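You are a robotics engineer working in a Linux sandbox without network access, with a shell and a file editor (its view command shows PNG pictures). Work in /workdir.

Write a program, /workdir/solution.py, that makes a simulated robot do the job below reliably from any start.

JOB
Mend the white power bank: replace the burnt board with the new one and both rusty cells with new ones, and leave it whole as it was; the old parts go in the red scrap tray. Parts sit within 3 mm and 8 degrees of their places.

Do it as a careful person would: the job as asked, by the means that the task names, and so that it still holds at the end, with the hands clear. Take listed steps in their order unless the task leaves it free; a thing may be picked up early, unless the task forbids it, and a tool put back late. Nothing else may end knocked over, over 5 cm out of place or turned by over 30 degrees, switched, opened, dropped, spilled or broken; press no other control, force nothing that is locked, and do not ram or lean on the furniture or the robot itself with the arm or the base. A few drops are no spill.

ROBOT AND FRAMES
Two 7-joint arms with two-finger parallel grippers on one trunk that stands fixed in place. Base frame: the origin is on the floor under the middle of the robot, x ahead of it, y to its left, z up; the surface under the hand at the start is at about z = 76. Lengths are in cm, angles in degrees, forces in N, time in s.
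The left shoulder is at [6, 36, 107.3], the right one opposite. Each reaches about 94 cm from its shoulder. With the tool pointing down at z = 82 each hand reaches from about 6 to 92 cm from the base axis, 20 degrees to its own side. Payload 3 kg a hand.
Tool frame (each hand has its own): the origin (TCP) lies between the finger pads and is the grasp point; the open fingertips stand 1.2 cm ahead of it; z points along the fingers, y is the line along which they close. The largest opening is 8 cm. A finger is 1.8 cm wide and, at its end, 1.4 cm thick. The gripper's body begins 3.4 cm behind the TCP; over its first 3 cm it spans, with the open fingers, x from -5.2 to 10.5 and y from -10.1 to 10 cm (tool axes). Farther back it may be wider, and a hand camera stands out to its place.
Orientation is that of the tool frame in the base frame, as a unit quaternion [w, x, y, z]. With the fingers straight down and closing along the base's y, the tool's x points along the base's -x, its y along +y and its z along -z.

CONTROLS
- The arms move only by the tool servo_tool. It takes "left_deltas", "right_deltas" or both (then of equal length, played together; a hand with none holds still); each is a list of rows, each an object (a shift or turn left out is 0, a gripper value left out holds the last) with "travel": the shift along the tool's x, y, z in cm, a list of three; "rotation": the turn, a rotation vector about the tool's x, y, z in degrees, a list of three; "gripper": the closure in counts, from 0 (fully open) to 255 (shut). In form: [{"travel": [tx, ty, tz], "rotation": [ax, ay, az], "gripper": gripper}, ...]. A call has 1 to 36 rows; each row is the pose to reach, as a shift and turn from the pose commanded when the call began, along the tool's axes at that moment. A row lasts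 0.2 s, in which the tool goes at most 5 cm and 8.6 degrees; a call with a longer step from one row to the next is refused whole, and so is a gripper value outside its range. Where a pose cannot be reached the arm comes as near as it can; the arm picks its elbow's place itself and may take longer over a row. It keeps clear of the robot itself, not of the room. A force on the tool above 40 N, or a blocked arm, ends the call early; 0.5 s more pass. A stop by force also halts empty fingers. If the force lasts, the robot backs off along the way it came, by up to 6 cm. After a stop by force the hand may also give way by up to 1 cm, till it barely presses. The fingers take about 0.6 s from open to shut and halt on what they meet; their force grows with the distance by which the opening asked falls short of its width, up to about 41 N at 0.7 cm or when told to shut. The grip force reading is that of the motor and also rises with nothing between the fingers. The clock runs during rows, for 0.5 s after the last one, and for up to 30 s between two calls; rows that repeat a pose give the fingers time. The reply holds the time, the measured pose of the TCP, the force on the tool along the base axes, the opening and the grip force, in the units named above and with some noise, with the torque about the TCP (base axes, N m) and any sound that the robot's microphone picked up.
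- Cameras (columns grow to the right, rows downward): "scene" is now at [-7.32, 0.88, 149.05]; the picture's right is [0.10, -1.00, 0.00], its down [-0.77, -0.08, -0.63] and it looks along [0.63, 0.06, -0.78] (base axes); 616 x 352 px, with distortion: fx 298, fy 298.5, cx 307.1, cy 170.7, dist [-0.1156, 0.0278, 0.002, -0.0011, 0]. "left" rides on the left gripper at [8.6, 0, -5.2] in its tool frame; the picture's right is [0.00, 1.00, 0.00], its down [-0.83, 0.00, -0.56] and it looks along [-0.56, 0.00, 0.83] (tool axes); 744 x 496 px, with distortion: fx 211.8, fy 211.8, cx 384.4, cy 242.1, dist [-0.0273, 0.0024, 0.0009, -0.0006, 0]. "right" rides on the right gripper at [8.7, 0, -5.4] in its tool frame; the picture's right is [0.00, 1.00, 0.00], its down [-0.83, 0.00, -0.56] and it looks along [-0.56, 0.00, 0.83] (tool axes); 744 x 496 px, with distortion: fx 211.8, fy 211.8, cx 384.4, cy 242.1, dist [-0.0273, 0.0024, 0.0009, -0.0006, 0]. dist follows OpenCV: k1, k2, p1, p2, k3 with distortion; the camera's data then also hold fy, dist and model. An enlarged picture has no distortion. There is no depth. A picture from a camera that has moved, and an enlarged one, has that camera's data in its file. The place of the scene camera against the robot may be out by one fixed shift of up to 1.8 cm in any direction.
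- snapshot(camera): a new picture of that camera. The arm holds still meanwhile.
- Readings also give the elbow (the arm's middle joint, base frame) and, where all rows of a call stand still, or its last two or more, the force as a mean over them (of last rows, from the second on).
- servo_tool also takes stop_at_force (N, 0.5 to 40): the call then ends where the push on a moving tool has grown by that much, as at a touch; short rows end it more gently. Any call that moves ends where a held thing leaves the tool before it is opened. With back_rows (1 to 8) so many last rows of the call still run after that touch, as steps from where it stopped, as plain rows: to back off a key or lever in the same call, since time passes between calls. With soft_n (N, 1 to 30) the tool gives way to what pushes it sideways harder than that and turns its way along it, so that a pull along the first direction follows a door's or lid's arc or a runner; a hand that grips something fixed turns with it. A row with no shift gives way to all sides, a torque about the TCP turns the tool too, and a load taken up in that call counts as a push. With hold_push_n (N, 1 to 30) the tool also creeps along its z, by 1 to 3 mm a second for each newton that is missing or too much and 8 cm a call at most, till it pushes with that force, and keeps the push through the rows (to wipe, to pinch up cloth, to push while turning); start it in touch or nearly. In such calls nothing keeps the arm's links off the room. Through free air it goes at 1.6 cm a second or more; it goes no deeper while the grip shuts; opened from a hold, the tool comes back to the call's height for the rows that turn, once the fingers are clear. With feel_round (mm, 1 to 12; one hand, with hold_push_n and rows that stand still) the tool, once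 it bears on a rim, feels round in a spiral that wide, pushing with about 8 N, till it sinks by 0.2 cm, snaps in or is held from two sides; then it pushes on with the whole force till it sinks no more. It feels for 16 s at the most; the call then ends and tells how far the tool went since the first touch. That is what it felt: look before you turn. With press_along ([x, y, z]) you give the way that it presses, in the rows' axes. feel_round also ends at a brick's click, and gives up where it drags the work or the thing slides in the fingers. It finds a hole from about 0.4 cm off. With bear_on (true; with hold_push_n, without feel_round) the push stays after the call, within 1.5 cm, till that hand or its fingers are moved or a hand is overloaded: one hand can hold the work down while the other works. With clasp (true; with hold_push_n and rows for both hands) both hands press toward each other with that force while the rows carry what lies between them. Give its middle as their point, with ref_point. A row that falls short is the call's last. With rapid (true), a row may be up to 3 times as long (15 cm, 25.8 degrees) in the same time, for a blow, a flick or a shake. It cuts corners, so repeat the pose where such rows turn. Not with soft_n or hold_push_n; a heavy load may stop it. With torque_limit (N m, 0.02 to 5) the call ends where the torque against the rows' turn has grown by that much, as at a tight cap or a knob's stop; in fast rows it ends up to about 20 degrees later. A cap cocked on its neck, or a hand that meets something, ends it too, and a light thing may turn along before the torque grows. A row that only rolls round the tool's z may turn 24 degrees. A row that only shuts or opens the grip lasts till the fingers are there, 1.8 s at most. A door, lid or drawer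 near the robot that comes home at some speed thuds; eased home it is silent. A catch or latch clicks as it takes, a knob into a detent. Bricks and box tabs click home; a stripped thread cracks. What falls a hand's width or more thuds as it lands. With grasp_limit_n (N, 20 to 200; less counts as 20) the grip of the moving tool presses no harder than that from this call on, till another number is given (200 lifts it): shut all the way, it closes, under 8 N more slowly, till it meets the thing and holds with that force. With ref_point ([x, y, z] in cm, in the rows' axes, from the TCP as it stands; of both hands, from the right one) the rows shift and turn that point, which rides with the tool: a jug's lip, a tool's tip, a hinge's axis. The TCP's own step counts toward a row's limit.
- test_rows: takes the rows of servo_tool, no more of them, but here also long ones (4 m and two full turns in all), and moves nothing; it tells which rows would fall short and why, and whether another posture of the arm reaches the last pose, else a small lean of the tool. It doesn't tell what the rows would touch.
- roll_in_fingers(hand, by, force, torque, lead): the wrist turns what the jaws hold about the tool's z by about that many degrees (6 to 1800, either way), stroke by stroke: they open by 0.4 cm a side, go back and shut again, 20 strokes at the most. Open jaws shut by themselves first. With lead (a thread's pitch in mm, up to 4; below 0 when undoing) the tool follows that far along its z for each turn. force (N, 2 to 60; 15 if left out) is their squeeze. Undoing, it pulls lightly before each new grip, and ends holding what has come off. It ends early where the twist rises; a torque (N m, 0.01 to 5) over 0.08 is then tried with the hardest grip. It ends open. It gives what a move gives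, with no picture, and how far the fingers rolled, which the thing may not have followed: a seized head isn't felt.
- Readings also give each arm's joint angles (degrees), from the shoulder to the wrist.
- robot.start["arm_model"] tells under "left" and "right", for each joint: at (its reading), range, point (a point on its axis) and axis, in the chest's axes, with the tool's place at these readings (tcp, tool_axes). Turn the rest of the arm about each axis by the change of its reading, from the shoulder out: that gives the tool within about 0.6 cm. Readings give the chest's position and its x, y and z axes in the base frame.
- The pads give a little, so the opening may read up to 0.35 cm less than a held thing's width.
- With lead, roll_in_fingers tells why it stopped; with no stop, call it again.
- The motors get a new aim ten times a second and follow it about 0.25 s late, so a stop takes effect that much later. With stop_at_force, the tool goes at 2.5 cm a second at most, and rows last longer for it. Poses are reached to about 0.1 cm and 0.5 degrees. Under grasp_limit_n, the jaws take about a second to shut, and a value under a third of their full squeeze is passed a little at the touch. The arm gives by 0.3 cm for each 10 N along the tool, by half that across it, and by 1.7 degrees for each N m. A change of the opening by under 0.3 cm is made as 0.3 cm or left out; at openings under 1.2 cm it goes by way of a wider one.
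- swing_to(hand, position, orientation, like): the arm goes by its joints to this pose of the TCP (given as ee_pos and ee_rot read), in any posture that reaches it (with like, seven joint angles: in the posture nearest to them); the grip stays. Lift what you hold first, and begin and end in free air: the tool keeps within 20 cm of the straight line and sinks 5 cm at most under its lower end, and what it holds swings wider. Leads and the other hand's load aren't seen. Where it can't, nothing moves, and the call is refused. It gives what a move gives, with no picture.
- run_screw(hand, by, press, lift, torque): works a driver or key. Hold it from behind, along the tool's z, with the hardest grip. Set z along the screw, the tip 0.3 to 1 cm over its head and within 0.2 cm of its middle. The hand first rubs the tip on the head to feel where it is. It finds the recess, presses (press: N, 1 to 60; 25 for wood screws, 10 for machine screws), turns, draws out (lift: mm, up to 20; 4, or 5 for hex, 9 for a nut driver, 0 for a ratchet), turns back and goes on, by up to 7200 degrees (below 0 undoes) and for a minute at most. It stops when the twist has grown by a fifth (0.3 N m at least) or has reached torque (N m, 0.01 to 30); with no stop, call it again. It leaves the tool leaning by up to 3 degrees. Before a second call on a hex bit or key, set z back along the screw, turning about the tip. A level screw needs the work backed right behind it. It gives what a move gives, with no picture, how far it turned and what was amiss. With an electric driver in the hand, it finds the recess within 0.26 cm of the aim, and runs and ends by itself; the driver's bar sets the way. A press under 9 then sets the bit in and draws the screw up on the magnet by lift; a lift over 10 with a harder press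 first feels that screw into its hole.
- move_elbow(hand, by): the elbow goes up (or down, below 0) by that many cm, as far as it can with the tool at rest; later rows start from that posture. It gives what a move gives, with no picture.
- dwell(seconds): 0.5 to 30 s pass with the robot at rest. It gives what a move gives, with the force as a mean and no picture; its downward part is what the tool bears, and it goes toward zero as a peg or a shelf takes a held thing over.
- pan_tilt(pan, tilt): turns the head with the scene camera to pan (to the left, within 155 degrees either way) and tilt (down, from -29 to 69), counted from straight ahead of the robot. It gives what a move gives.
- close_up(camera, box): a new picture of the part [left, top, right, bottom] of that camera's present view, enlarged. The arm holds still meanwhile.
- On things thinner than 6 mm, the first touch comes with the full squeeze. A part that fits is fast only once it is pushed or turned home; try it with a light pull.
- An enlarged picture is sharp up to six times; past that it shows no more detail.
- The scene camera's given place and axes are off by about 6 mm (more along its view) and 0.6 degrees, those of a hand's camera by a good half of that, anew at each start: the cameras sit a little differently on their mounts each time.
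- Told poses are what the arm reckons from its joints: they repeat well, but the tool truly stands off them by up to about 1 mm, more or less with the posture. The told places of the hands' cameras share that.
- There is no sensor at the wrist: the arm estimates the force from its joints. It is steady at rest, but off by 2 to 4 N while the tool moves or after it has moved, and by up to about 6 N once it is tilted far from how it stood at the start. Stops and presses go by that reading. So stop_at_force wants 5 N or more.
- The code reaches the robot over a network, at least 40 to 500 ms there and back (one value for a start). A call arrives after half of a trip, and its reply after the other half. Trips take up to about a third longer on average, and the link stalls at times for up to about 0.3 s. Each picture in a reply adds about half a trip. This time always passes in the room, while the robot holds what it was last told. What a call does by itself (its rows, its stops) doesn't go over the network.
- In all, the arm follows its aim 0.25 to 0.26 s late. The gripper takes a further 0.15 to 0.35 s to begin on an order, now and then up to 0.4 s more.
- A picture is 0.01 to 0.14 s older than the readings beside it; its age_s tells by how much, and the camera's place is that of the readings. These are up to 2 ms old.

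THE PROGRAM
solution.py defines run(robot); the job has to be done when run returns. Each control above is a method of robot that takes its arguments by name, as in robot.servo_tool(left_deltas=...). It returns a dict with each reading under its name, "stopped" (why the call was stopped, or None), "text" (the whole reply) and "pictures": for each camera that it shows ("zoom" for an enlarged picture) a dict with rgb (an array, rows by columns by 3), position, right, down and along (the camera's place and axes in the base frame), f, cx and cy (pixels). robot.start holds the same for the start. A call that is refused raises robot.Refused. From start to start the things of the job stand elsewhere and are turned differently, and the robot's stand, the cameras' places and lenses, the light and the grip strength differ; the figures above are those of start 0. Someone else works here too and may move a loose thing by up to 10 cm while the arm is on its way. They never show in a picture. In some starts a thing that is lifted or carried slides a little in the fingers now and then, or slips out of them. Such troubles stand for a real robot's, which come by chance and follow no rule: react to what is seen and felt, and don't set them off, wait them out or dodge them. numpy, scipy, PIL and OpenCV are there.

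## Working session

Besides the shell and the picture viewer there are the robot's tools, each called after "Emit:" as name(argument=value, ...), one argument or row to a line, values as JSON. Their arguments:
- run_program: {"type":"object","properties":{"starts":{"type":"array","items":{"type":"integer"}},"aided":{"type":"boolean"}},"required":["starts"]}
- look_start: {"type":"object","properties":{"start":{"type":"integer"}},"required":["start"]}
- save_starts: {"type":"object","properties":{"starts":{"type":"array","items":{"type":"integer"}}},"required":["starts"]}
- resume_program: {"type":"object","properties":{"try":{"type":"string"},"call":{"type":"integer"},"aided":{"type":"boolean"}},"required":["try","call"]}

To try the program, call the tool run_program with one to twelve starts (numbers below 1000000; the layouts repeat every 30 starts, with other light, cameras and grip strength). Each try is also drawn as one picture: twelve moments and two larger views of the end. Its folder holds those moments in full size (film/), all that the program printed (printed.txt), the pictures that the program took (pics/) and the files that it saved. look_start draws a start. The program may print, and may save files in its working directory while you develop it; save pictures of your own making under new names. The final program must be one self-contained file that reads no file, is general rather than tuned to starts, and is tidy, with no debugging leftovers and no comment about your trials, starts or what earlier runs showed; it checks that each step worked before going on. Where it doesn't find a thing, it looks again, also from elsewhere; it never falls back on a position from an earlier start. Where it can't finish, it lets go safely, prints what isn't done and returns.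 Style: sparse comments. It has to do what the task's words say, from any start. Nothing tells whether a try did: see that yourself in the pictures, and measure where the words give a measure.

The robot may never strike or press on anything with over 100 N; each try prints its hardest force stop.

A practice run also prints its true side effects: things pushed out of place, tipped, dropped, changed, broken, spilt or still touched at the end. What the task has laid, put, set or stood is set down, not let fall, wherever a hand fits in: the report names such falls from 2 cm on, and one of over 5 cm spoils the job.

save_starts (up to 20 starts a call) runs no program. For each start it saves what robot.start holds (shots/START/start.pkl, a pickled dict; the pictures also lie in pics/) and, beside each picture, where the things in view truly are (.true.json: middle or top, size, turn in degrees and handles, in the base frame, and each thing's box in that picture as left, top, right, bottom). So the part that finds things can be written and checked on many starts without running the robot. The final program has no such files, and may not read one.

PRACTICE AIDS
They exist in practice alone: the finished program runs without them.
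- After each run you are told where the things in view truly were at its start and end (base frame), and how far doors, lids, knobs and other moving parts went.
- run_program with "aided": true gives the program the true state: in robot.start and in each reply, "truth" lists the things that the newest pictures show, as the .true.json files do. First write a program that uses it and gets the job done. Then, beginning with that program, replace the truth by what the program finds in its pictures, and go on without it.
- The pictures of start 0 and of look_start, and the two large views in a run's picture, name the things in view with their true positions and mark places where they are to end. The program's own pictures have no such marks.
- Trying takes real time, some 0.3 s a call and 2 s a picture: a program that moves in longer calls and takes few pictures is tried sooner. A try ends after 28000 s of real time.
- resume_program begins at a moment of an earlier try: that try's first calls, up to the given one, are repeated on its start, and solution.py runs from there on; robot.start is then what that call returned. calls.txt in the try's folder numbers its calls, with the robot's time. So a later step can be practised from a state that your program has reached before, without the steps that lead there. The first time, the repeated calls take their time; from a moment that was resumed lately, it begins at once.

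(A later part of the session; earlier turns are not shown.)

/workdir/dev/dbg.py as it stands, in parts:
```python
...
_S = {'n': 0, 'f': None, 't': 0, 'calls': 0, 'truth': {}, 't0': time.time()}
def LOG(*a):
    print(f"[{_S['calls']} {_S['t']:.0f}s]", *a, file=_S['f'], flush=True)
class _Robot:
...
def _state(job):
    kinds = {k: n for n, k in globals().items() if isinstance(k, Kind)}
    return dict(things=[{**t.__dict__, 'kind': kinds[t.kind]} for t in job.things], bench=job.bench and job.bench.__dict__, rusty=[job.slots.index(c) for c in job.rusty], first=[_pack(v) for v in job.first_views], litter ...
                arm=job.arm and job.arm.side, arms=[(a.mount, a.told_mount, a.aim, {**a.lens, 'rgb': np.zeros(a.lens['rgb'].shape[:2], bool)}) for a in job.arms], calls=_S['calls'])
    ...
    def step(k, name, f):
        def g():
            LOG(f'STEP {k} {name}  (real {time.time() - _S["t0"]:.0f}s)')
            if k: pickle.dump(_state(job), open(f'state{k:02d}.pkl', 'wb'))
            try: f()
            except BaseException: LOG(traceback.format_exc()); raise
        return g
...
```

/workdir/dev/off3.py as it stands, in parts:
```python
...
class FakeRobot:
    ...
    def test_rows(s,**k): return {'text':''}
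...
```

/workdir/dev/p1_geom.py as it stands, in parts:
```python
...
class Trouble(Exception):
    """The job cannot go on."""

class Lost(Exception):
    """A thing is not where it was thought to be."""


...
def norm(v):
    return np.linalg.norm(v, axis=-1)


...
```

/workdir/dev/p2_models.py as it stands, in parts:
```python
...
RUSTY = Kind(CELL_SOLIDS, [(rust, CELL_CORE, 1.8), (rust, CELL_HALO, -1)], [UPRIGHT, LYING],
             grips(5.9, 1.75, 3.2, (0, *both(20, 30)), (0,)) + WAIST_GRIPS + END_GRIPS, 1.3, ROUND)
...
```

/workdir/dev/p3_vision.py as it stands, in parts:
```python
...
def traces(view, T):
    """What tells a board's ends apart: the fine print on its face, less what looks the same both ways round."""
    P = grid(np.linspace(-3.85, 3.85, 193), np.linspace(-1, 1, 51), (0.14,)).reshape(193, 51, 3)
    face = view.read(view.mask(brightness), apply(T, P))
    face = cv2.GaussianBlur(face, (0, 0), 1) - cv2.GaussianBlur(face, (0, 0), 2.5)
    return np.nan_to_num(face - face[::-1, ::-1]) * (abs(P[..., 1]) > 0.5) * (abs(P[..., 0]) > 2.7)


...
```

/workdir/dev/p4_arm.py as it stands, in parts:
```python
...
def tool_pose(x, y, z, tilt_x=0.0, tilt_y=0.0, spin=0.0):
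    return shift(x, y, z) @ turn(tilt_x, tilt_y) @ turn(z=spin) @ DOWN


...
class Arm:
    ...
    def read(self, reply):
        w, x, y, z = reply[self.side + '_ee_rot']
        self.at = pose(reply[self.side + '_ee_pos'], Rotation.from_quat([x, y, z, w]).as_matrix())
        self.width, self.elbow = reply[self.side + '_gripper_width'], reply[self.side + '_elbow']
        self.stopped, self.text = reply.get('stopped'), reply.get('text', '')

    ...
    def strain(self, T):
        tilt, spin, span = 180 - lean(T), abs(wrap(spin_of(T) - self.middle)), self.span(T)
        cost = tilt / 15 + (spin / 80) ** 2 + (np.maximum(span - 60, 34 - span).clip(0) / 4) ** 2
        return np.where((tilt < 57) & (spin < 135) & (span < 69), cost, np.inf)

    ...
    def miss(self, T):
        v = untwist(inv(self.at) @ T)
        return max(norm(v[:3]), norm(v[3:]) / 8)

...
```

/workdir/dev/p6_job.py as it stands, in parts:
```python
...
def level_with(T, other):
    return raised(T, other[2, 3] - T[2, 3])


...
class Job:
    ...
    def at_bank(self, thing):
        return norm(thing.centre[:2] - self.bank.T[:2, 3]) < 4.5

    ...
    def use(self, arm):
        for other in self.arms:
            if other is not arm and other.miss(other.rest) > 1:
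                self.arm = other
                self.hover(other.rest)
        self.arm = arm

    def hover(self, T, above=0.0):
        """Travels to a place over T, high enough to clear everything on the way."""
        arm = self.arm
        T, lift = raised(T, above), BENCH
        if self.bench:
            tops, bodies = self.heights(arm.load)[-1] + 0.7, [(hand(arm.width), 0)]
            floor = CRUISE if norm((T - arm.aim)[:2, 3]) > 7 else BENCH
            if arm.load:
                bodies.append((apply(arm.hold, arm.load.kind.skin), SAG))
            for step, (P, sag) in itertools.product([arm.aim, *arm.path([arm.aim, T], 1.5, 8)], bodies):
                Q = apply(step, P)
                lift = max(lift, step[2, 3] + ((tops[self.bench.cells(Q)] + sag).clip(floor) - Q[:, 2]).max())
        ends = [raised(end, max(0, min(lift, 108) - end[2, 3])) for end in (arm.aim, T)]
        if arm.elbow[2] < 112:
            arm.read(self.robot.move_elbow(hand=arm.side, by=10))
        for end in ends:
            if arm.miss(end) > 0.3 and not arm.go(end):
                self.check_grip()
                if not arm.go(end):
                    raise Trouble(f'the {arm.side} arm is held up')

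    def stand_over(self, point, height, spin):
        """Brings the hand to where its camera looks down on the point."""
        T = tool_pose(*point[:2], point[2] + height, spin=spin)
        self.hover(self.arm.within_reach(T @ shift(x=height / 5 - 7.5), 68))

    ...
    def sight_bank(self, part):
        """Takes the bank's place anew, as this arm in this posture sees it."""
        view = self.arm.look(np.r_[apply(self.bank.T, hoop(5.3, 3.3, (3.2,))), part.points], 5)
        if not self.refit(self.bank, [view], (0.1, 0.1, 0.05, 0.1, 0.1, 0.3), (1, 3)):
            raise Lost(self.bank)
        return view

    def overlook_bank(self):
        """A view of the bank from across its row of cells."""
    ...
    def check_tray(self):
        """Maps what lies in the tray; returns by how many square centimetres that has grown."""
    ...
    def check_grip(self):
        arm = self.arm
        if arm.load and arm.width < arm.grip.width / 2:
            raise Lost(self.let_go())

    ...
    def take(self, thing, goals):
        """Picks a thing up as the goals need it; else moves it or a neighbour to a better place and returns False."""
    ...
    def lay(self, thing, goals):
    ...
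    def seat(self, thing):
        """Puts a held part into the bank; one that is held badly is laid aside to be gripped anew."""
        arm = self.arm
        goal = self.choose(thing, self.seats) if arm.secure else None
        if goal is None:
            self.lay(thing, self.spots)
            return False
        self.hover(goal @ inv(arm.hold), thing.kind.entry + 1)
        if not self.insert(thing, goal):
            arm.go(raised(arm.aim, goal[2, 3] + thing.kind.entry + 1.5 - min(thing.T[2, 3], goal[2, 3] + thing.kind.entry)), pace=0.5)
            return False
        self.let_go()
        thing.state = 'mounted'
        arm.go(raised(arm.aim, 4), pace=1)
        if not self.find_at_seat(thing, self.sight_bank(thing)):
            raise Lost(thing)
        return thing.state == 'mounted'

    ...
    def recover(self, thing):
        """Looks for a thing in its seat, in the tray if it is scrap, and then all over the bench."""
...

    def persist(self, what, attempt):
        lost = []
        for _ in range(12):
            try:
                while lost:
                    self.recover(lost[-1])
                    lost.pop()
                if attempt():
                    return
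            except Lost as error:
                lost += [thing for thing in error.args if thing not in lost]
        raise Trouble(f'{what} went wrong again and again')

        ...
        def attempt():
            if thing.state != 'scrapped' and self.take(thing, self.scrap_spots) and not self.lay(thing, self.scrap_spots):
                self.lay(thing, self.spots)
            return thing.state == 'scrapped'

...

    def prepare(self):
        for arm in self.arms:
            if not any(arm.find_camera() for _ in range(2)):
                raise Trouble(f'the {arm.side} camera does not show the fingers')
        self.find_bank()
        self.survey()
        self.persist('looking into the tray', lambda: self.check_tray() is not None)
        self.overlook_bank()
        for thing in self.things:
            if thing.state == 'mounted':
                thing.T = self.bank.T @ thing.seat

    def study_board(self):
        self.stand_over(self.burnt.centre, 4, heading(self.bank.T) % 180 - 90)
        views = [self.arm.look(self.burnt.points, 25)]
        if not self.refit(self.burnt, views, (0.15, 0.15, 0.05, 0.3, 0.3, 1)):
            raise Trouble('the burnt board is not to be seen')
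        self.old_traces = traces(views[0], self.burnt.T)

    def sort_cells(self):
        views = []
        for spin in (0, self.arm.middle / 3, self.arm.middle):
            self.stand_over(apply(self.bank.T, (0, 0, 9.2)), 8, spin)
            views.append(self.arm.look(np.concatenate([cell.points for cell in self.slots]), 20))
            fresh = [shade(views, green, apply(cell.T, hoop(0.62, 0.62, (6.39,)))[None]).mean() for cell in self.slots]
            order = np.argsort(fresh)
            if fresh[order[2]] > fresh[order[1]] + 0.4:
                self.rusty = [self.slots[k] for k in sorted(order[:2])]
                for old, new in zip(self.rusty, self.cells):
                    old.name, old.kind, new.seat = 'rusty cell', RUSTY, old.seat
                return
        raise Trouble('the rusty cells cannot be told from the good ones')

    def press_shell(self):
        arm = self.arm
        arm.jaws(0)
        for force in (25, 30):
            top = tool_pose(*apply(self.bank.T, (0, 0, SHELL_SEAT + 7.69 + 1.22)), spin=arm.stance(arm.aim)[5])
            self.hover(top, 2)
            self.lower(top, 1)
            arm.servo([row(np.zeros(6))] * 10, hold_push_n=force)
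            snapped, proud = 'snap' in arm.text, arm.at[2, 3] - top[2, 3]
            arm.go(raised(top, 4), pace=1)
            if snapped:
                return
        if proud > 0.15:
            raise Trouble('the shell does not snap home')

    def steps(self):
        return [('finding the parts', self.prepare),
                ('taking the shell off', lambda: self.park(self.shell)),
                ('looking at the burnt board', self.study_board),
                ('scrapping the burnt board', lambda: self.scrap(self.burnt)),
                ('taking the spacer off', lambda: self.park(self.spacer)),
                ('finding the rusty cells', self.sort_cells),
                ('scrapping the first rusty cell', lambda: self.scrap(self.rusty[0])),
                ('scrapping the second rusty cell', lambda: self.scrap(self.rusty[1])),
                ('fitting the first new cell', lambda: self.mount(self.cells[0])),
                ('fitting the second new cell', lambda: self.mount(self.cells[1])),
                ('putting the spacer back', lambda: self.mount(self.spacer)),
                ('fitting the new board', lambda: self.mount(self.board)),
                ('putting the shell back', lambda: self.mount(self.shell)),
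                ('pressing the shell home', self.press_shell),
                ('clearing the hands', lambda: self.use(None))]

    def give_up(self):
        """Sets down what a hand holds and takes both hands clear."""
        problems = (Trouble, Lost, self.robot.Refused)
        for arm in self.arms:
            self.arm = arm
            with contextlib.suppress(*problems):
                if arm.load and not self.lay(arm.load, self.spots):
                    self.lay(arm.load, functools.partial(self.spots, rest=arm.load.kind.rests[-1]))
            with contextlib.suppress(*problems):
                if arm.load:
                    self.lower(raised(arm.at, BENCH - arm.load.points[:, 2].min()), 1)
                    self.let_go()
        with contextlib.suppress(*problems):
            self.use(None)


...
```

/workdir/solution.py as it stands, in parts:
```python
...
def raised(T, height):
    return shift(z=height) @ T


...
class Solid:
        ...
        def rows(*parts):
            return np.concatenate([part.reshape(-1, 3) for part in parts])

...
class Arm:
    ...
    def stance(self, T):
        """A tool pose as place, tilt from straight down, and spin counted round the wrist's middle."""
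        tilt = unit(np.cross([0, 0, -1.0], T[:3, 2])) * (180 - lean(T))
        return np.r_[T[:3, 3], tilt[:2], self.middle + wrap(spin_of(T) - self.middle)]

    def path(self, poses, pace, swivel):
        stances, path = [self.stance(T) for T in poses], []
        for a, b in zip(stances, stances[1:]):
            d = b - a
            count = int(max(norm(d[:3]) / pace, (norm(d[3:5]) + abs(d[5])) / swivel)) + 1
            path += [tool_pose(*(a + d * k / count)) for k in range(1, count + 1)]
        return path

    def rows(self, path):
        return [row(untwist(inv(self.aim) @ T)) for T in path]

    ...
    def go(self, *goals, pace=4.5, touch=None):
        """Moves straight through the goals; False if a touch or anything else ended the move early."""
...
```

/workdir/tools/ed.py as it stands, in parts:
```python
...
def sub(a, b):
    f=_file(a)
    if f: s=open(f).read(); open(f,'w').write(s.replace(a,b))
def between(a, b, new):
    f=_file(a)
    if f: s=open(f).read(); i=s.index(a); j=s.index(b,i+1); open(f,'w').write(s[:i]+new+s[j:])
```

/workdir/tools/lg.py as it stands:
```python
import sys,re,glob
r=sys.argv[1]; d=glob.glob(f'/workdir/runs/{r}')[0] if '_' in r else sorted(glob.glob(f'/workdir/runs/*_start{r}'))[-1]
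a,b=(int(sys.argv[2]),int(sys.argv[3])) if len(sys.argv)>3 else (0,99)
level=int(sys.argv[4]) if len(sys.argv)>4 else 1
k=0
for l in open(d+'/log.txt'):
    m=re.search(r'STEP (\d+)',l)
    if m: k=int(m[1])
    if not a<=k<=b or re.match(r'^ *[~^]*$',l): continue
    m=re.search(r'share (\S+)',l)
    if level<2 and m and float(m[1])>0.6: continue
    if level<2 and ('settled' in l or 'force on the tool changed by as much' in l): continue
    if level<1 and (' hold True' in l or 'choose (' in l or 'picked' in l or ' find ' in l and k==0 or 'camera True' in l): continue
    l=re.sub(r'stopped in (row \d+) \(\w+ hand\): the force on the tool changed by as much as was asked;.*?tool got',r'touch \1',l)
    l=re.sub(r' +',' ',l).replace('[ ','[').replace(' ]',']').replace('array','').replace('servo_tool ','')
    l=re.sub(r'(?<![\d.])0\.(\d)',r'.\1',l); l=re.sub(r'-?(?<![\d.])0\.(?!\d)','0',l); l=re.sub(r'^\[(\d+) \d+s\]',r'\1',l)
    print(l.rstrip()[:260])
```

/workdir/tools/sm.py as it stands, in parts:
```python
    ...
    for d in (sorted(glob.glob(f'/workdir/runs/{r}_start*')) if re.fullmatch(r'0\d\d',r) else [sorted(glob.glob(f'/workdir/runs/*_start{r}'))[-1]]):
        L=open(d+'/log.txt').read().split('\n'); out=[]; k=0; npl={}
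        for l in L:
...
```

```bash
cd /workdir; cat dev/dbg.py; cat tools/mk.sh; ls runs | tail -20; ls runs/024_start84 | head -30
```

```text
# ================================================================ development wrapper
import pickle, time, os, traceback, glob
np.set_printoptions(precision=2, suppress=True, linewidth=220)
_S = {'n': 0, 'f': None, 't': 0, 'calls': 0, 'truth': {}, 't0': time.time()}
def LOG(*a):
    print(f"[{_S['calls']} {_S['t']:.0f}s]", *a, file=_S['f'], flush=True)
class _Robot:
    def __init__(self, r): self.r = r; self.start = r.start; self.Refused = r.Refused
    def __getattr__(self, k):
        f = getattr(self.r, k)
        def g(**kw):
            out = f(**kw); _S['calls'] += 1; _S['t'] = out.get('t', _S['t'])
            txt = out.get('text', '')
            heard = [l for l in txt.split('\n') if 'heard' in l or 'feel' in l or 'felt' in l]
            opts = {a: b for a, b in kw.items() if 'deltas' not in a}
            if k != 'test_rows' and (out.get('stopped') or heard or 'hold_push_n' in kw or k == 'move_elbow'):
                side = 'left' if 'left_deltas' in kw or kw.get('hand') == 'left' else 'right'
                LOG('   ', k, opts, 'STOP:', out.get('stopped'), heard, out.get(side + '_ee_pos'), 'F', out.get(side + '_force'), 'w', out.get(side + '_gripper_width'))
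            if k == 'test_rows' and 'fall short' in txt: LOG('    test_rows:', txt[:230].replace('\n', ' '))
            for s in ('left', 'right'):
                if s + '_elbow' in out and out[s + '_elbow'][2] < 112: LOG('    low elbow', s, out[s + '_elbow'])
            if k == 'servo_tool' and ('short' in txt or 'reach' in txt): LOG('    short:', [l[:260] for l in txt.split('\n') if 'short' in l or 'reach' in l])
            if 'truth' in out: _S['truth'] = out['truth']
            return out
        return g
def _draw(v, solids, T, blockers, text):
    im = v.rgb[:, :, ::-1].copy()
    P, _ = rims(v, solids, inv(v.T) @ T, blockers)
    for u in v.pixels(apply(T, P)): cv2.circle(im, (int(u[0] * 16), int(u[1] * 16)), 12, (255, 0, 255), -1, cv2.LINE_AA, 4)
    cv2.putText(im, text, (4, 14), 0, 0.5, (0, 255, 255), 1)
    return im
_fit_pose = fit_pose
def fit_pose(views, solids, T, centre, spread, blockers=(), axes=np.eye(4)):
    T1, share = _fit_pose(views, solids, T, centre, spread, blockers, axes)
    F = pose(centre, axes[:3, :3]); _S['n'] += 1
    name = next((n for n, k in globals().items() if isinstance(k, Kind) and k.solids is solids), '?')
    LOG(f"    fit{_S['n']:03d} {name} v{len(views)} sp{spread[0]:.2f} share {share:.2f} d", untwist(inv(F) @ T1 @ inv(T) @ F), 'at', T1[:3, 3], f'h{heading(T1):.1f} l{lean(T1):.1f}')
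    cv2.imwrite(f"fit{_S['n']:03d}.jpg", _draw(views[-1], solids, T1, blockers, f"{_S['n']} {name} {share:.2f}"), [1, 80])
    pickle.dump(([_pack(v) for v in views], name, T, centre, spread, [(_name(s), t) for s, t in blockers], axes, T1), open(f"fit{_S['n']:03d}.pkl", 'wb'))
    return T1, share
def _name(solids):
    return next((n for n, k in globals().items() if isinstance(k, Kind) and k.solids is solids), None) or -2 * solids[0].corners[:, 1].max()
def _pack(v):
    return dict(jpg=cv2.imencode('.jpg', v.rgb, [1, 97])[1], f=v.f, cx=v.centre[0], cy=v.centre[1], T=v.T, blockers=[(_name(s), t) for s, t in v.blockers])
_find = find
def find(kind, views, places, loose=True):
    sc, T = _find(kind, views, places, loose)
    LOG('    find', next(n for n, k in globals().items() if k is kind), f'{sc:.2f}', None if T is None else (apply(T, kind.middle), f'h{heading(T):.0f} l{lean(T):.0f}'))
    return sc, T
def _wrap(cls, name, before=None, after=None):
    f = getattr(cls, name)
    def g(self, *a, **k):
        if before: before(self, *a, **k)
        try: r = f(self, *a, **k)
        except Lost as e:
            if not getattr(e, 'logged', 0): e.logged = 1; LOG('  LOST', e.args[0].name, 'in', name, 'line', traceback.extract_tb(e.__traceback__)[-1].lineno)
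            raise
        if after: after(self, r, *a, **k)
        return r
    setattr(cls, name, g)
def _gd(g): return None if g is None else (untwist(inv(DOWN) @ g.pose)[[0, 2, 4, 5]], g.width, g.skew)
def _survey_saved(self, views, things):
    _S['sv'] = _S.get('sv', 0) + 1
    pickle.dump(([_pack(v) for v in views], self.corner, [(t.name, _name(t.kind.solids), t.T, t.state) for t in things]), open(f"survey{_S['sv']}.pkl", 'wb'))
_wrap(Bench, 'chart', _survey_saved)
_wrap(Job, 'plan', after=lambda s, r, t, *a: LOG('  plan', t.name, s.arm.side, _gd(r), None if r is None else s.arm.stance(gripping(t.T, r))))
_wrap(Job, 'choose', after=lambda s, r, t, *a: LOG('  choose', None if r is None else (s.arm.stance(r @ inv(s.arm.hold)), f'lean {lean(r):.0f}')))
_wrap(Job, 'pick', after=lambda s, r, t, g: LOG('  picked', t.name, 'w', s.arm.width, 'hold', untwist(s.arm.hold @ g.pose)))
_wrap(Job, 'lower', after=lambda s, r, G, *a: LOG(f'  lower short {r:.2f}', untwist(inv(G) @ s.arm.at)))
_wrap(Job, 'check_hold', after=lambda s, r, v: s.arm.load and LOG('  hold', r, untwist(s.arm.hold @ s.arm.grip.pose), 'w', s.arm.width))
_wrap(Arm, 'settle', after=lambda s, r, T: LOG('  settled', untwist(inv(T) @ s.at)))
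_wrap(Arm, 'find_camera', after=lambda s, r: LOG('  camera', r, untwist(inv(s.told_mount) @ s.mount)))
for _n in ('seat', 'lay', 'examine', 'hover', 'sight_bank'): _wrap(Job, _n)
_wrap(Job, 'check_tray', after=lambda s, r: LOG(f'  tray grown {r:.1f} total {len(s.litter) / 16:.1f}'))
_wrap(Job, 'find_at_seat', after=lambda s, r, t, v: LOG('  seated', r and t.state == 'mounted', r, untwist(inv(s.bank.T @ t.seat) @ t.T)))
_wrap(Job, 'recover', lambda s, t: LOG('  RECOVER', t.name, t.state))
_wrap(Job, 'sort_cells', after=lambda s, r: LOG('  rusty', [s.slots.index(c) for c in s.rusty]))
_wrap(Job, 'button_up', after=lambda s, r, t, v: LOG('  button_up', r, apply(inv(t.T), v.T[:3, 3])))
_agreement = agreement
def agreement(a, b):
    r = _agreement(a, b); LOG(f'  traces agree {r:.2f}'); return r
_likeness = likeness
def likeness(kind, views, poses):
    r = _likeness(kind, views, poses)
    if len(poses) == 1: LOG('    likeness', next(n for n, k in globals().items() if k is kind), r)
    return r
def _state(job):
    kinds = {k: n for n, k in globals().items() if isinstance(k, Kind)}
    return dict(things=[{**t.__dict__, 'kind': kinds[t.kind]} for t in job.things], bench=job.bench and job.bench.__dict__, rusty=[job.slots.index(c) for c in job.rusty], first=[_pack(v) for v in job.first_views], litter=job.litter, traces=job.old_traces,
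                arm=job.arm and job.arm.side, arms=[(a.mount, a.told_mount, a.aim, {**a.lens, 'rgb': np.zeros(a.lens['rgb'].shape[:2], bool)}) for a in job.arms], calls=_S['calls'])
def _restore(job, st):
    for t, d in zip(job.things, st['things']): t.__dict__.update(d); t.kind = globals()[d['kind']]
    job.bench = Bench.__new__(Bench); job.bench.__dict__.update(st['bench']); job.rusty = [job.slots[k] for k in st['rusty']]; job.litter, job.old_traces = st['litter'], st['traces']
    job.first_views = [View({**p, 'rgb': cv2.imdecode(p['jpg'], 1)}, p['T'], [(fingers(n), t) for n, t in p['blockers']]) for p in st['first']]
    for a, (m, tm, aim, lens) in zip(job.arms, st['arms']):
        a.mount, a.told_mount, a.aim, a.lens = m, tm, aim, lens
        if a.side == st['arm']: job.arm = a
    _S['calls'] = st['calls']
_steps = Job.steps
def _logged_steps(job):
    first = 0
    if RESUME:
        first = RESUME[1]; _restore(job, pickle.load(open(f'/workdir/runs/{RESUME[0]}/state{first:02d}.pkl', 'rb')))
    def step(k, name, f):
        def g():
            LOG(f'STEP {k} {name}  (real {time.time() - _S["t0"]:.0f}s)')
            if k: pickle.dump(_state(job), open(f'state{k:02d}.pkl', 'wb'))
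            try: f()
            except BaseException: LOG(traceback.format_exc()); raise
        return g
    return [(name, step(k, name, f)) for k, (name, f) in enumerate(_steps(job)) if first <= k <= LAST or k == len(_steps(job)) - 1]
Job.steps = _logged_steps
_run = run
def run(robot):
    _S['f'] = open('log.txt', 'w'); r = _Robot(robot)
    if RESUME: r.start = {**robot.start, 'pictures': {s: robot.snapshot(camera=s)['pictures'][s] for s in ('left', 'right')}}
    try: _run(r)
    except Exception as e: print('EXC', repr(e)); LOG(traceback.format_exc())
    LOG('END')
#!/bin/bash
# mk.sh [RESUME tuple] [LAST] [extra file]
cd /workdir; cat dev/p[1-9]_*.py dev/dbg.py $3 > solution.py; echo "RESUME = ${1:-None}; LAST = ${2:-99}" >> solution.py; python -c "import ast;ast.parse(open('solution.py').read())"
022_start48
022_start49
022_start54
022_start59
023_start61
023_start62
023_start65
023_start70
023_start78
023_start79
023_start84
023_start89
024_start63
024_start64
024_start65
024_start66
024_start67
024_start68
024_start84
024_start89
calls.txt
film
film.png
fit001.jpg
fit001.pkl
fit002.jpg
fit002.pkl
fit003.jpg
fit003.pkl
fit004.jpg
fit004.pkl
fit005.jpg
fit005.pkl
fit006.jpg
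fit006.pkl
fit007.jpg
fit007.pkl
fit008.jpg
fit008.pkl
fit009.jpg
fit009.pkl
fit010.jpg
fit010.pkl
fit011.jpg
fit011.pkl
fit012.jpg
fit012.pkl
fit013.jpg
fit013.pkl
fit014.jpg
```

```bash
cd /workdir; python tools/lg.py runs/023_start84 | tail -40
```

```text
Traceback (most recent call last):
  File "/workdir/tools/lg.py", line 2, in <module>
    r=sys.argv[1]; d=glob.glob(f'/workdir/runs/{r}')[0] if '_' in r else sorted(glob.glob(f'/workdir/runs/*_start{r}'))[-1]
                     ~~~~~~~~~~~~~~~~~~~~~~~~~~~~~~~^^^
IndexError: list index out of range
```

```bash
cd /workdir; python tools/lg.py 023_start84 | tail -42; tail -30 runs/023_start84/calls.txt | cut -c1-260
```

```text
137 picked rusty cell w 1.76 hold [.01 0 .08 0 -.18 0]
139 hold True [-.03 0 .07 -.58 -.06 -.75] w 1.73
140 choose (([48.36, 9.5 , 80.19, -.72, -29.94, -1.12]), 'lean 60')
143 hold True [-.06 -.01 .09 -.44 -.18 -.56] w 1.73
146 lower short -.20 [.09 .06 .18 .21 -.46 -.12]
151 tray grown 12.5 total 40.8
151 STEP 8 fitting the first new cell (real 449s)
156 button_up False [-9.62 -.72 -5.55]
156 plan new cell left None None
158 plan new cell left (([0 , -5.7, -45. , 0]), 1.75, .0) [32.64 -19.88 77.55 -.31 -43.31 -180.41]
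168 picked new cell w 1.73 hold [-.59 0 .54 0 .05 0]
169 hold True [-.58 -.01 .48 .06 .21 -.12] w 1.73
170 choose (([40.43, 32.48, 81.62, -39.19, 22.55, -120.1]), 'lean 0')
172 Traceback (most recent call last):
 File "solution.py", line 1608, in g
 try: f()
 File "solution.py", line 1465, in <lambda>
 ('fitting the first new cell', lambda: self.mount(self.cells[0])),
 File "solution.py", line 1405, in mount
 self.persist(f'fitting the {thing.name}', lambda: thing.state == 'mounted'
 or self.take(thing, self.seats) and self.seat(thing))
 File "solution.py", line 1386, in persist
 if attempt():
 File "solution.py", line 1406, in <lambda>
 or self.take(thing, self.seats) and self.seat(thing))
 File "solution.py", line 1247, in take
 if norm(other.centre - thing.centre) < 14 and self.move_aside(other):
 File "solution.py", line 1259, in move_aside
 if not self.lay(thing, goals):
 File "solution.py", line 1554, in g
 try: r = f(self, *a, **k)
 File "solution.py", line 1290, in lay
 self.hover(goal @ inv(arm.hold), 3)
 File "solution.py", line 1554, in g
 try: r = f(self, *a, **k)
 File "solution.py", line 927, in hover
 raise Trouble(f'the {arm.side} arm is held up')
<run_path>.Trouble: the left arm is held up
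173 hold True [-.59 0 .48 .08 .11 -.17] w 1.73
174 choose (([40.43, 32.49, 81.62, -39.11, 22.48, -120.14]), 'lean 0')
178 lower short -.12 [-.13 .03 .04 0 .11 0]
182 END
153 285.1 s servo_tool
154 285.4 s close_up
155 287.4 s servo_tool
156 287.8 s close_up
157 290.4 s test_rows
158 290.8 s test_rows
159 292.8 s servo_tool
160 297.8 s servo_tool
161 300.6 s servo_tool
162 300.9 s close_up
163 302.7 s servo_tool
164 303.0 s close_up
165 304.8 s servo_tool
166 307.6 s servo_tool
167 309.3 s servo_tool
168 311.3 s servo_tool
169 311.6 s close_up
170 312.5 s test_rows
171 313.9 s servo_tool
172 314.9 s servo_tool
173 315.2 s close_up
174 316.1 s test_rows
175 317.1 s servo_tool
176 318.1 s servo_tool
177 323.3 s servo_tool
178 327.6 s servo_tool
179 329.0 s servo_tool
180 330.8 s servo_tool
181 335.8 s servo_tool
182 338.6 s servo_tool
```

View /workdir/runs/024_start84/film.png

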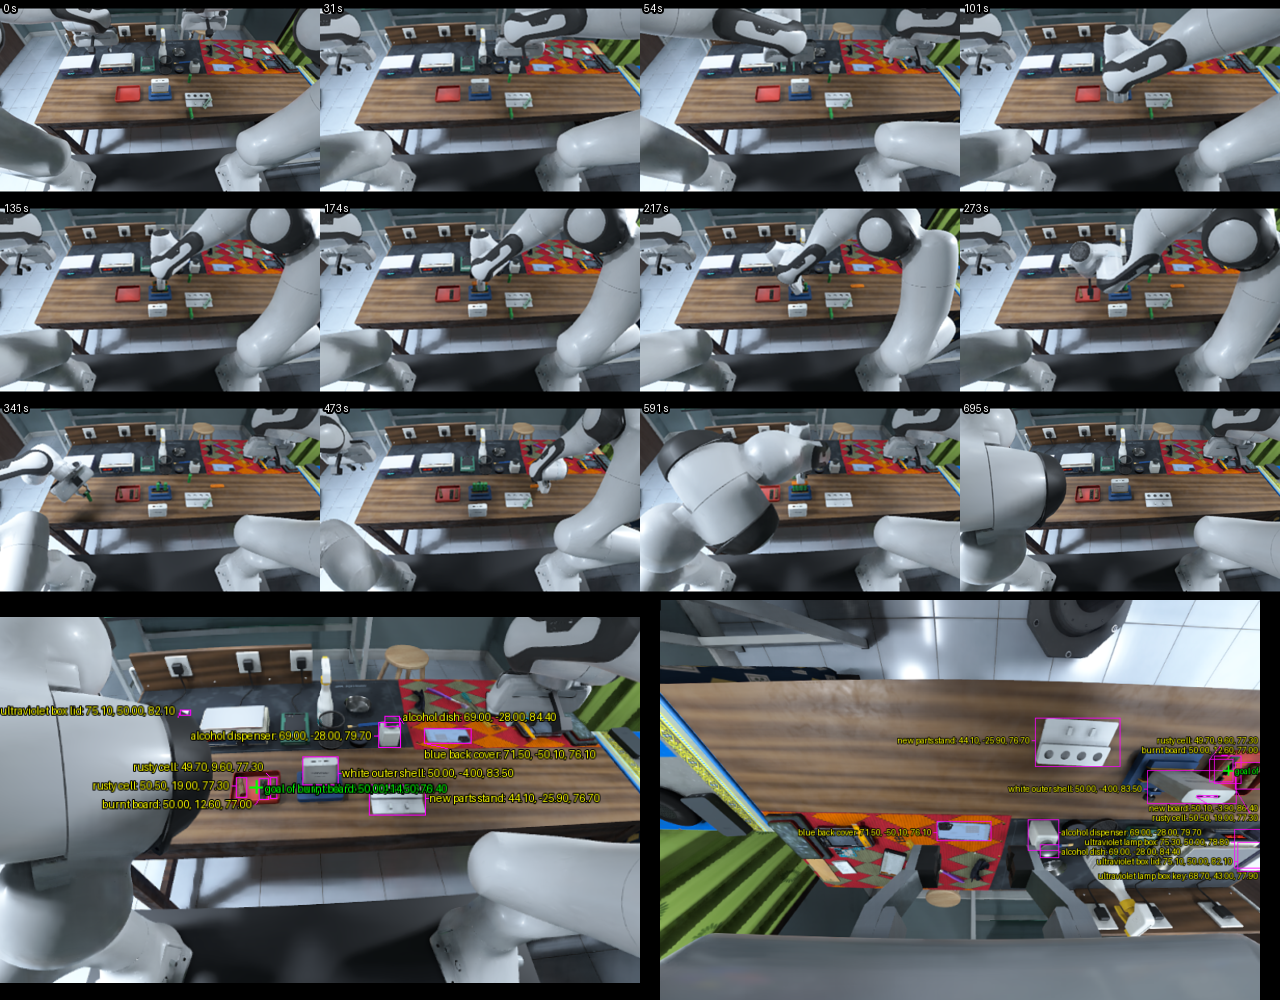

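```bash
cd /workdir; cat dev/p[1-6]_*.py > solution.py; cat >> solution.py <<'E'

def run(robot):
    np.set_printoptions(precision=2, suppress=True, linewidth=220)
    robot.start['pictures'] = {s: robot.snapshot(camera=s)['pictures'][s] for s in ('left', 'right')}
    arm = Arm(robot, 'left')
    print(arm.stance(arm.at), arm.elbow, robot.start['left_joint angles'], robot.start['right_ee_pos'], robot.start['right_elbow'])
    for h in (4, 8, 12, 16):
        print(h, robot.test_rows(left_deltas=arm.rows(arm.path([arm.aim, raised(arm.aim, h)], 4.5, 8)))['text'][:400])
    print(arm.go(raised(arm.aim, 14)))
    print(arm.text[:1200])
E
```

```text
(no output)
```

Emit:
resume_program(
  try="023_start84",
  call=170,
  aided=true,
)

```text
start 84: the program ran to its end; ended at 316 s after 7 calls; force stops 0; side effects: pb cell0 is still touched; picture: runs/025_start84/film.png
truly, at the start (base frame, cm): green cell middle [35.2, -19.9, 76.9], turned 90.0 degrees; green cell middle [58.7, -22.8, 79.2], turned -23.0 degrees; new board middle [41.1, -30.6, 77.6], turned 137.0 degrees; white outer shell middle [50.0, -4.0, 83.5], turned -90.0 degrees; burnt board middle [50.0, -4.0, 86.4], turned -90.0 degrees; scrap top [50.0, 14.5, 76.4], turned -90.0 degrees; warming plate dial middle [68.0, 20.8, 79.1], turned to -90.0 degrees (shut -90.0, open 90.0); alcohol dish middle [69.0, -28.0, 84.4], slid to -0.0 (shut 0.0, open 0.7); warming plate key middle [68.6, 15.2, 79.3], slid to -0.0 (shut 0.0, open 0.2); warming plate middle [75.3, 23.0, 79.7], turned -90.0 degrees; red scrap tray middle [50.0, 14.5, 77.2], turned -90.0 degrees; alcohol dispenser middle [69.0, -28.0, 79.7], turned 90.0 degrees; ultraviolet lamp box key middle [68.7, 43.0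, 77.9], slid to -0.0 (shut 0.0, open 0.2); glue tin lid middle [69.0, -18.0, 77.7], turned 90.0 degrees; screen cleaner spray trigger middle [83.6, -7.5, 94.0], turned to -0.0 degrees (shut 0.0, open 20.0); tin of ultraviolet glue middle [69.0, -18.0, 77.0], turned 90.0 degrees
truly, at the end (base frame, cm): green cell middle [35.2, -19.9, 87.9], turned 90.0 degrees; green cell middle [50.0, -2.9, 82.0], turned -90.0 degrees; green cell middle [58.7, -22.8, 79.2], turned -23.0 degrees; green cell middle [50.0, -7.1, 82.0], turned -90.0 degrees; orange cell spacer middle [54.2, -40.1, 76.7], turned -90.0 degrees; new board middle [41.1, -30.6, 77.6], turned 137.0 degrees; white outer shell middle [36.0, -2.0, 79.8], turned -90.0 degrees; burnt board middle [49.9, 12.5, 77.0], turned -180.0 degrees; rusty cell middle [50.3, 9.7, 77.3], turned -90.0 degrees; rusty cell middle [50.5, 18.9, 77.3], turned 105.0 degrees; scrap top [50.0, 14.5, 76.4], turned -90.0 degrees; new parts stand middle [44.1, -25.9, 76.7], turned -92.0 degrees; blue bench vice middle [50.9, -4.0, 78.0], turned -90.0 degrees; alcohol dish middle [69.0, -28.0, 84.4], slid to -0.0 (shut 0.0, open 0.7); glue tin lid middle [69.0, -18.0, 77.7], turned 90.0 degrees; tin of ultraviolet glue middle [69.0, -18.0, 77.0], turned 90.0 degrees
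truly, parts that move: warming plate dial turns from -90 (shut) to 90 (open) degrees: -90 at the start, -90 to -90 on the way, -90 at the end; alcohol dish slides from 0 (shut) to 7 (open) mm: -0 at the start, -0 to -0 on the way, -0 at the end; warming plate key slides from 0 (shut) to 2 (open) mm: -0 at the start, -0 to -0 on the way, -0 at the end; ultraviolet lamp box key slides from 0 (shut) to 2 (open) mm: -0 at the start, -0 to -0 on the way, -0 at the end; screen cleaner spray trigger turns from 0 (shut) to 20 (open) degrees: -0 at the start, -0 to -0 on the way, -0 at the end; ultraviolet box lid turns from 0 (shut) to 100 (open) degrees: -0 at the start, -0 to -0 on the way, -0 at the end; cell charger key slides from 0 (shut) to 2 (open) mm: -0 at the start, -0 to -0 on the way, -0 at the end
[  32.8   -19.91   79.02   -0.57  -45.28 -180.25] [20.19, 13.5, 126.3] [50.8, 40.8, 23.2, 111.3, -88.0, 55.1, -41.8] [42.02, -47.98, 106.98] [-1.99, -33.09, 138.82]
4 every row is in reach
8 every row is in reach
12 left hand would fall short: row 3 (row 3: the arm would meet the other arm; short by 2.5 cm and 0.0 degrees; no clear posture reaches the last pose from here; it does with the tool turned by [-8.0, -11.0, -7.0] degrees about the base axes)
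16 left hand would fall short: row 3, 4 (row 3: the arm would meet the other arm; short by 2.5 cm and 0.0 degrees; another posture of the arm reaches the last pose)
False
t: 316.1
left_ee_pos: [32.84, -19.9, 88.54]
left_ee_rot: [0.003, 0.923, -0.001, 0.384]
left_force: [-0.9, 0.6, 0.4]
left_wrist_torque: [-0.19, -0.38, -0.31]
left_gripper_width: 1.73
left_finger_force: 30.9
left_joint angles: [47.7, 28.7, 26.9, 115.7, -79.1, 55.5, -50.7]
left_elbow: [17.79, 17.49, 131.5]
left hand out of reach, approached as far as the arm can: row 3 (row 3: the arm would meet the other arm; short by 1.0 cm and 0.0 degrees)
right_ee_pos: [42.03, -47.96, 106.98]
right_ee_rot: [0.0, -0.002, 1.0, -0.001]
right_force: [-0.6, -0.9, -0.2]
right_wrist_torque: [-0.08, -0.26, -0.24]
right_gripper_width: 3.23
right_finger_force: 0.1
right_joint angles: [-19.1, -29.8, 0.7, 148.4, 0.3, 61.3, -18.8]
right_elbow: [-1.99, -33.09, 138.82]
left joints allow a turn about the tool's z of: [150.0, -170.0]
chest position: [0.01, 0.01, 107.32]
chest axes: [[1.0, 0.0, 0.0], [0.0, 1.0, -0.0001], [0.0, 0.0001, 1.0]]
head pan, tilt: [-3.5, 52.6]
```

```bash
cd /workdir; for d in runs/*; do if [ -f $d/log.txt ]; then grep -H -E "left the tool|LOST|hold False" $d/log.txt | cut -c1-230; fi; done | sed 's/runs\///; s/\/log.txt//' | sed -E 's/; the commanded pose is now the measured one//' | tail -90; ls runs | wc -l
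```

```text
017_start0:[147 280s]   LOST rusty cell in pick line 1038
017_start0:[189 357s]   LOST rusty cell in pick line 1038
017_start0:[226 427s]   LOST rusty cell in pick line 1038
021_start40:[284 421s]   LOST rusty cell in examine line 1042
022_start31:[318 545s]   LOST shell in seat line 1321
022_start46:[209 340s]     servo_tool {} STOP: stopped in row 4 (left hand): the held thing left the tool [] [73.74, 8.95, 91.76] F [-2.0, -0.8, -0.4] w 0.0
022_start46:[210 342s]   LOST new cell in hover line 1197
022_start46:[427 677s]   hold False [ 0.04 -0.    0.81 -0.03  0.34  0.04] w 2.83
022_start48:[352 579s]   LOST shell in seat line 1321
022_start48:[412 673s]   LOST shell in examine line 1053
022_start49:[346 605s]   LOST shell in seat line 1321
022_start49:[407 706s]   LOST shell in examine line 1053
022_start49:[513 876s]   LOST shell in examine line 1053
022_start49:[621 1047s]   LOST shell in examine line 1053
022_start49:[680 1142s]   LOST shell in examine line 1053
022_start49:[737 1235s]   LOST shell in examine line 1053
022_start49:[846 1410s]   LOST shell in examine line 1053
022_start49:[902 1498s]   LOST shell in examine line 1053
022_start54:[286 433s]   LOST new board in pick line 1188
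022_start54:[398 594s]   LOST shell in seat line 1321
022_start54:[509 751s]   LOST shell in examine line 1053
023_start61:[120 190s]   hold False [ 0.49 -0.01  0.59 -0.01 -2.58  0.01] w 1.71
023_start62:[251 399s]   LOST new board in pick line 1204
023_start65:[51 88s]   hold False [-0.02 -0.    1.08 -0.1   0.15  0.01] w 2.83
023_start65:[363 822s]   LOST new cell in lay line 1306
023_start70:[195 306s]   LOST new cell in examine line 1068
023_start89:[192 314s]     servo_tool {} STOP: stopped in row 5 (right hand): the held thing left the tool [] [64.11, -25.08, 79.08] F [-0.3, -1.1, 1.0] w 0.0
023_start89:[193 316s]   LOST new cell in pick line 1213
023_start89:[227 366s]   LOST new cell in examine line 1068
024_start65:[147 291s]   hold False [ 0.76 -0.01  0.78  0.25 -2.1  -0.31] w 1.7
024_start68:[140 245s]     servo_tool {} STOP: stopped in row 7 (right hand): the held thing left the tool [] [49.98, -10.07, 86.98] F [-2.8, -2.1, -0.2] w 0.0
024_start68:[141 246s]   LOST rusty cell in pick line 1233
024_start89:[154 259s]   LOST new cell in examine line 1083
57
```

```bash
cd /workdir; cat tools/ed.py; cp -r dev dev_bak_$(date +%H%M) 2>/dev/null; cat > /tmp/e1.py <<'E'
exec(open('tools/ed.py').read())
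E
sed -n 1,40p tools/ed.py >/dev/null
```

```text
import glob
def _file(a):
    fs=[f for f in sorted(glob.glob('/workdir/dev/p[1-9]_*.py'))+['/workdir/dev/dbg.py'] if a in open(f).read()]
    if len(fs)!=1 or open(fs[0]).read().count(a)!=1: print('!!! FAILED',len(fs),repr(a[:90])); return None
    return fs[0]
def sub(a, b):
    f=_file(a)
    if f: s=open(f).read(); open(f,'w').write(s.replace(a,b))
def between(a, b, new):
    f=_file(a)
    if f: s=open(f).read(); i=s.index(a); j=s.index(b,i+1); open(f,'w').write(s[:i]+new+s[j:])
```

```bash
cd /workdir; cat > /tmp/e1.py <<'E'
exec(open('tools/ed.py').read())
sub('''class Lost(Exception):
    """A thing is not where it was thought to be."""
''', '''class Setback(Exception):
    """A step has to be tried again."""


class Lost(Setback):
    """A thing is not where it was thought to be."""
''')
sub('''        cost = tilt / 15 + (spin / 80) ** 2 + (np.maximum(span - 60, 34 - span).clip(0) / 4) ** 2
''', '''        to_other_arm = norm((T[..., :3, 3] - 21 * T[..., :3, 2] - self.shoulder * (1, -1, 1))[..., :2])
        cramp = np.maximum(span - 60, 34 - span).clip(0) + 2 * (26 - to_other_arm).clip(0)
        cost = tilt / 15 + (spin / 80) ** 2 + (cramp / 4) ** 2
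''')
between('''        for end in ends:
            if arm.miss(end) > 0.3''', '''    def stand_over''', '''        if not all(arm.miss(end) < 0.3 or arm.go(end) for end in ends):
            self.check_grip()
            easy = tool_pose(48, 12 * arm.sign, 102, spin=arm.middle / 2)
            arm.go(level_with(arm.aim, easy))
            if not arm.go(easy, level_with(T, easy), ends[1]):
                self.check_grip()
                raise Setback()

''')
between('''    def persist(self''', '''    def prepare''', '''    def persist(self, attempt):
        lost = []
        for _ in range(12):
            try:
                while lost:
                    self.recover(lost[-1])
                    lost.pop()
                if attempt():
                    return
            except Setback as setback:
                lost += [thing for thing in setback.args if thing not in lost]
        raise Trouble('the step went wrong again and again')

    def park(self, thing):
        if thing.state == 'loose' and not self.at_bank(thing):
            return True
        return self.take(thing, self.spots) and self.lay(thing, self.spots)

    def scrap(self, thing):
        if thing.state != 'scrapped' and self.take(thing, self.scrap_spots) and not self.lay(thing, self.scrap_spots):
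            self.lay(thing, self.spots)
        return thing.state == 'scrapped'

    def mount(self, thing):
        return thing.state == 'mounted' or self.take(thing, self.seats) and self.seat(thing)

''')
sub('''        self.persist('looking into the tray', lambda: self.check_tray() is not None)
        self.overlook_bank()
        for thing in self.things:
            if thing.state == 'mounted':
                thing.T = self.bank.T @ thing.seat
''', '''        self.persist(lambda: self.check_tray() is not None)
        self.overlook_bank()
        for thing in self.things:
            if thing.state == 'mounted':
                thing.T = self.bank.T @ thing.seat
        return True
''')
sub('''            raise Trouble('the burnt board is not to be seen')
        self.old_traces = traces(views[0], self.burnt.T)
''', '''            raise Lost(self.bank)
        self.old_traces = traces(views[0], self.burnt.T)
        return True
''')
sub('''                    old.name, old.kind, new.seat = 'rusty cell', RUSTY, old.seat
                return
''', '''                    old.name, old.kind, new.seat = 'rusty cell', RUSTY, old.seat
                return True
''')
sub('''            if snapped:
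                return
        if proud > 0.15:
            raise Trouble('the shell does not snap home')
''', '''            if snapped:
                return True
        if proud > 0.15:
            raise Trouble('the shell does not snap home')
        return True

    def clear_hands(self):
        self.use(None)
        return True
''')
sub("('clearing the hands', lambda: self.use(None))]", "('clearing the hands', self.clear_hands)]")
sub("problems = (Trouble, Lost, self.robot.Refused)", "problems = (Trouble, Setback, self.robot.Refused)")
sub('''        with contextlib.suppress(*problems):
            self.use(None)
''', '''        with contextlib.suppress(*problems):
            self.clear_hands()
''')
sub('''        try:
            step()
''', '''        try:
            job.persist(step)
''')
sub('''            arm.go(raised(arm.aim, goal[2, 3] + thing.kind.entry + 1.5 - min(thing.T[2, 3], goal[2, 3] + thing.kind.entry)), pace=0.5)
''', '''            inside = max(goal[2, 3] + thing.kind.entry - thing.T[2, 3], 0)
            arm.go(raised(arm.aim, inside + 1.5), pace=0.5)
''')
# debug wrapper
sub('''            LOG(f'STEP {k} {name}  (real {time.time() - _S["t0"]:.0f}s)')
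            if k: pickle.dump(_state(job), open(f'state{k:02d}.pkl', 'wb'))
            try: f()
            except BaseException: LOG(traceback.format_exc()); raise
''', '''            if _S.get('step') != k:
                _S['step'] = k
                LOG(f'STEP {k} {name}  (real {time.time() - _S["t0"]:.0f}s)')
                if k: pickle.dump(_state(job), open(f'state{k:02d}.pkl', 'wb'))
            try: return f()
            except Lost: raise
            except BaseException: LOG(traceback.format_exc()); raise
''')
E
python /tmp/e1.py; tools/mk.sh; awk 'length > 120 {print FILENAME": "FNR": "length}' dev/p[1-6]_*.py
```

```text
dev/p2_models.py: 183: 127
dev/p6_job.py: 290: 123
dev/p6_job.py: 325: 123
dev/p6_job.py: 481: 122
dev/p6_job.py: 564: 122
```

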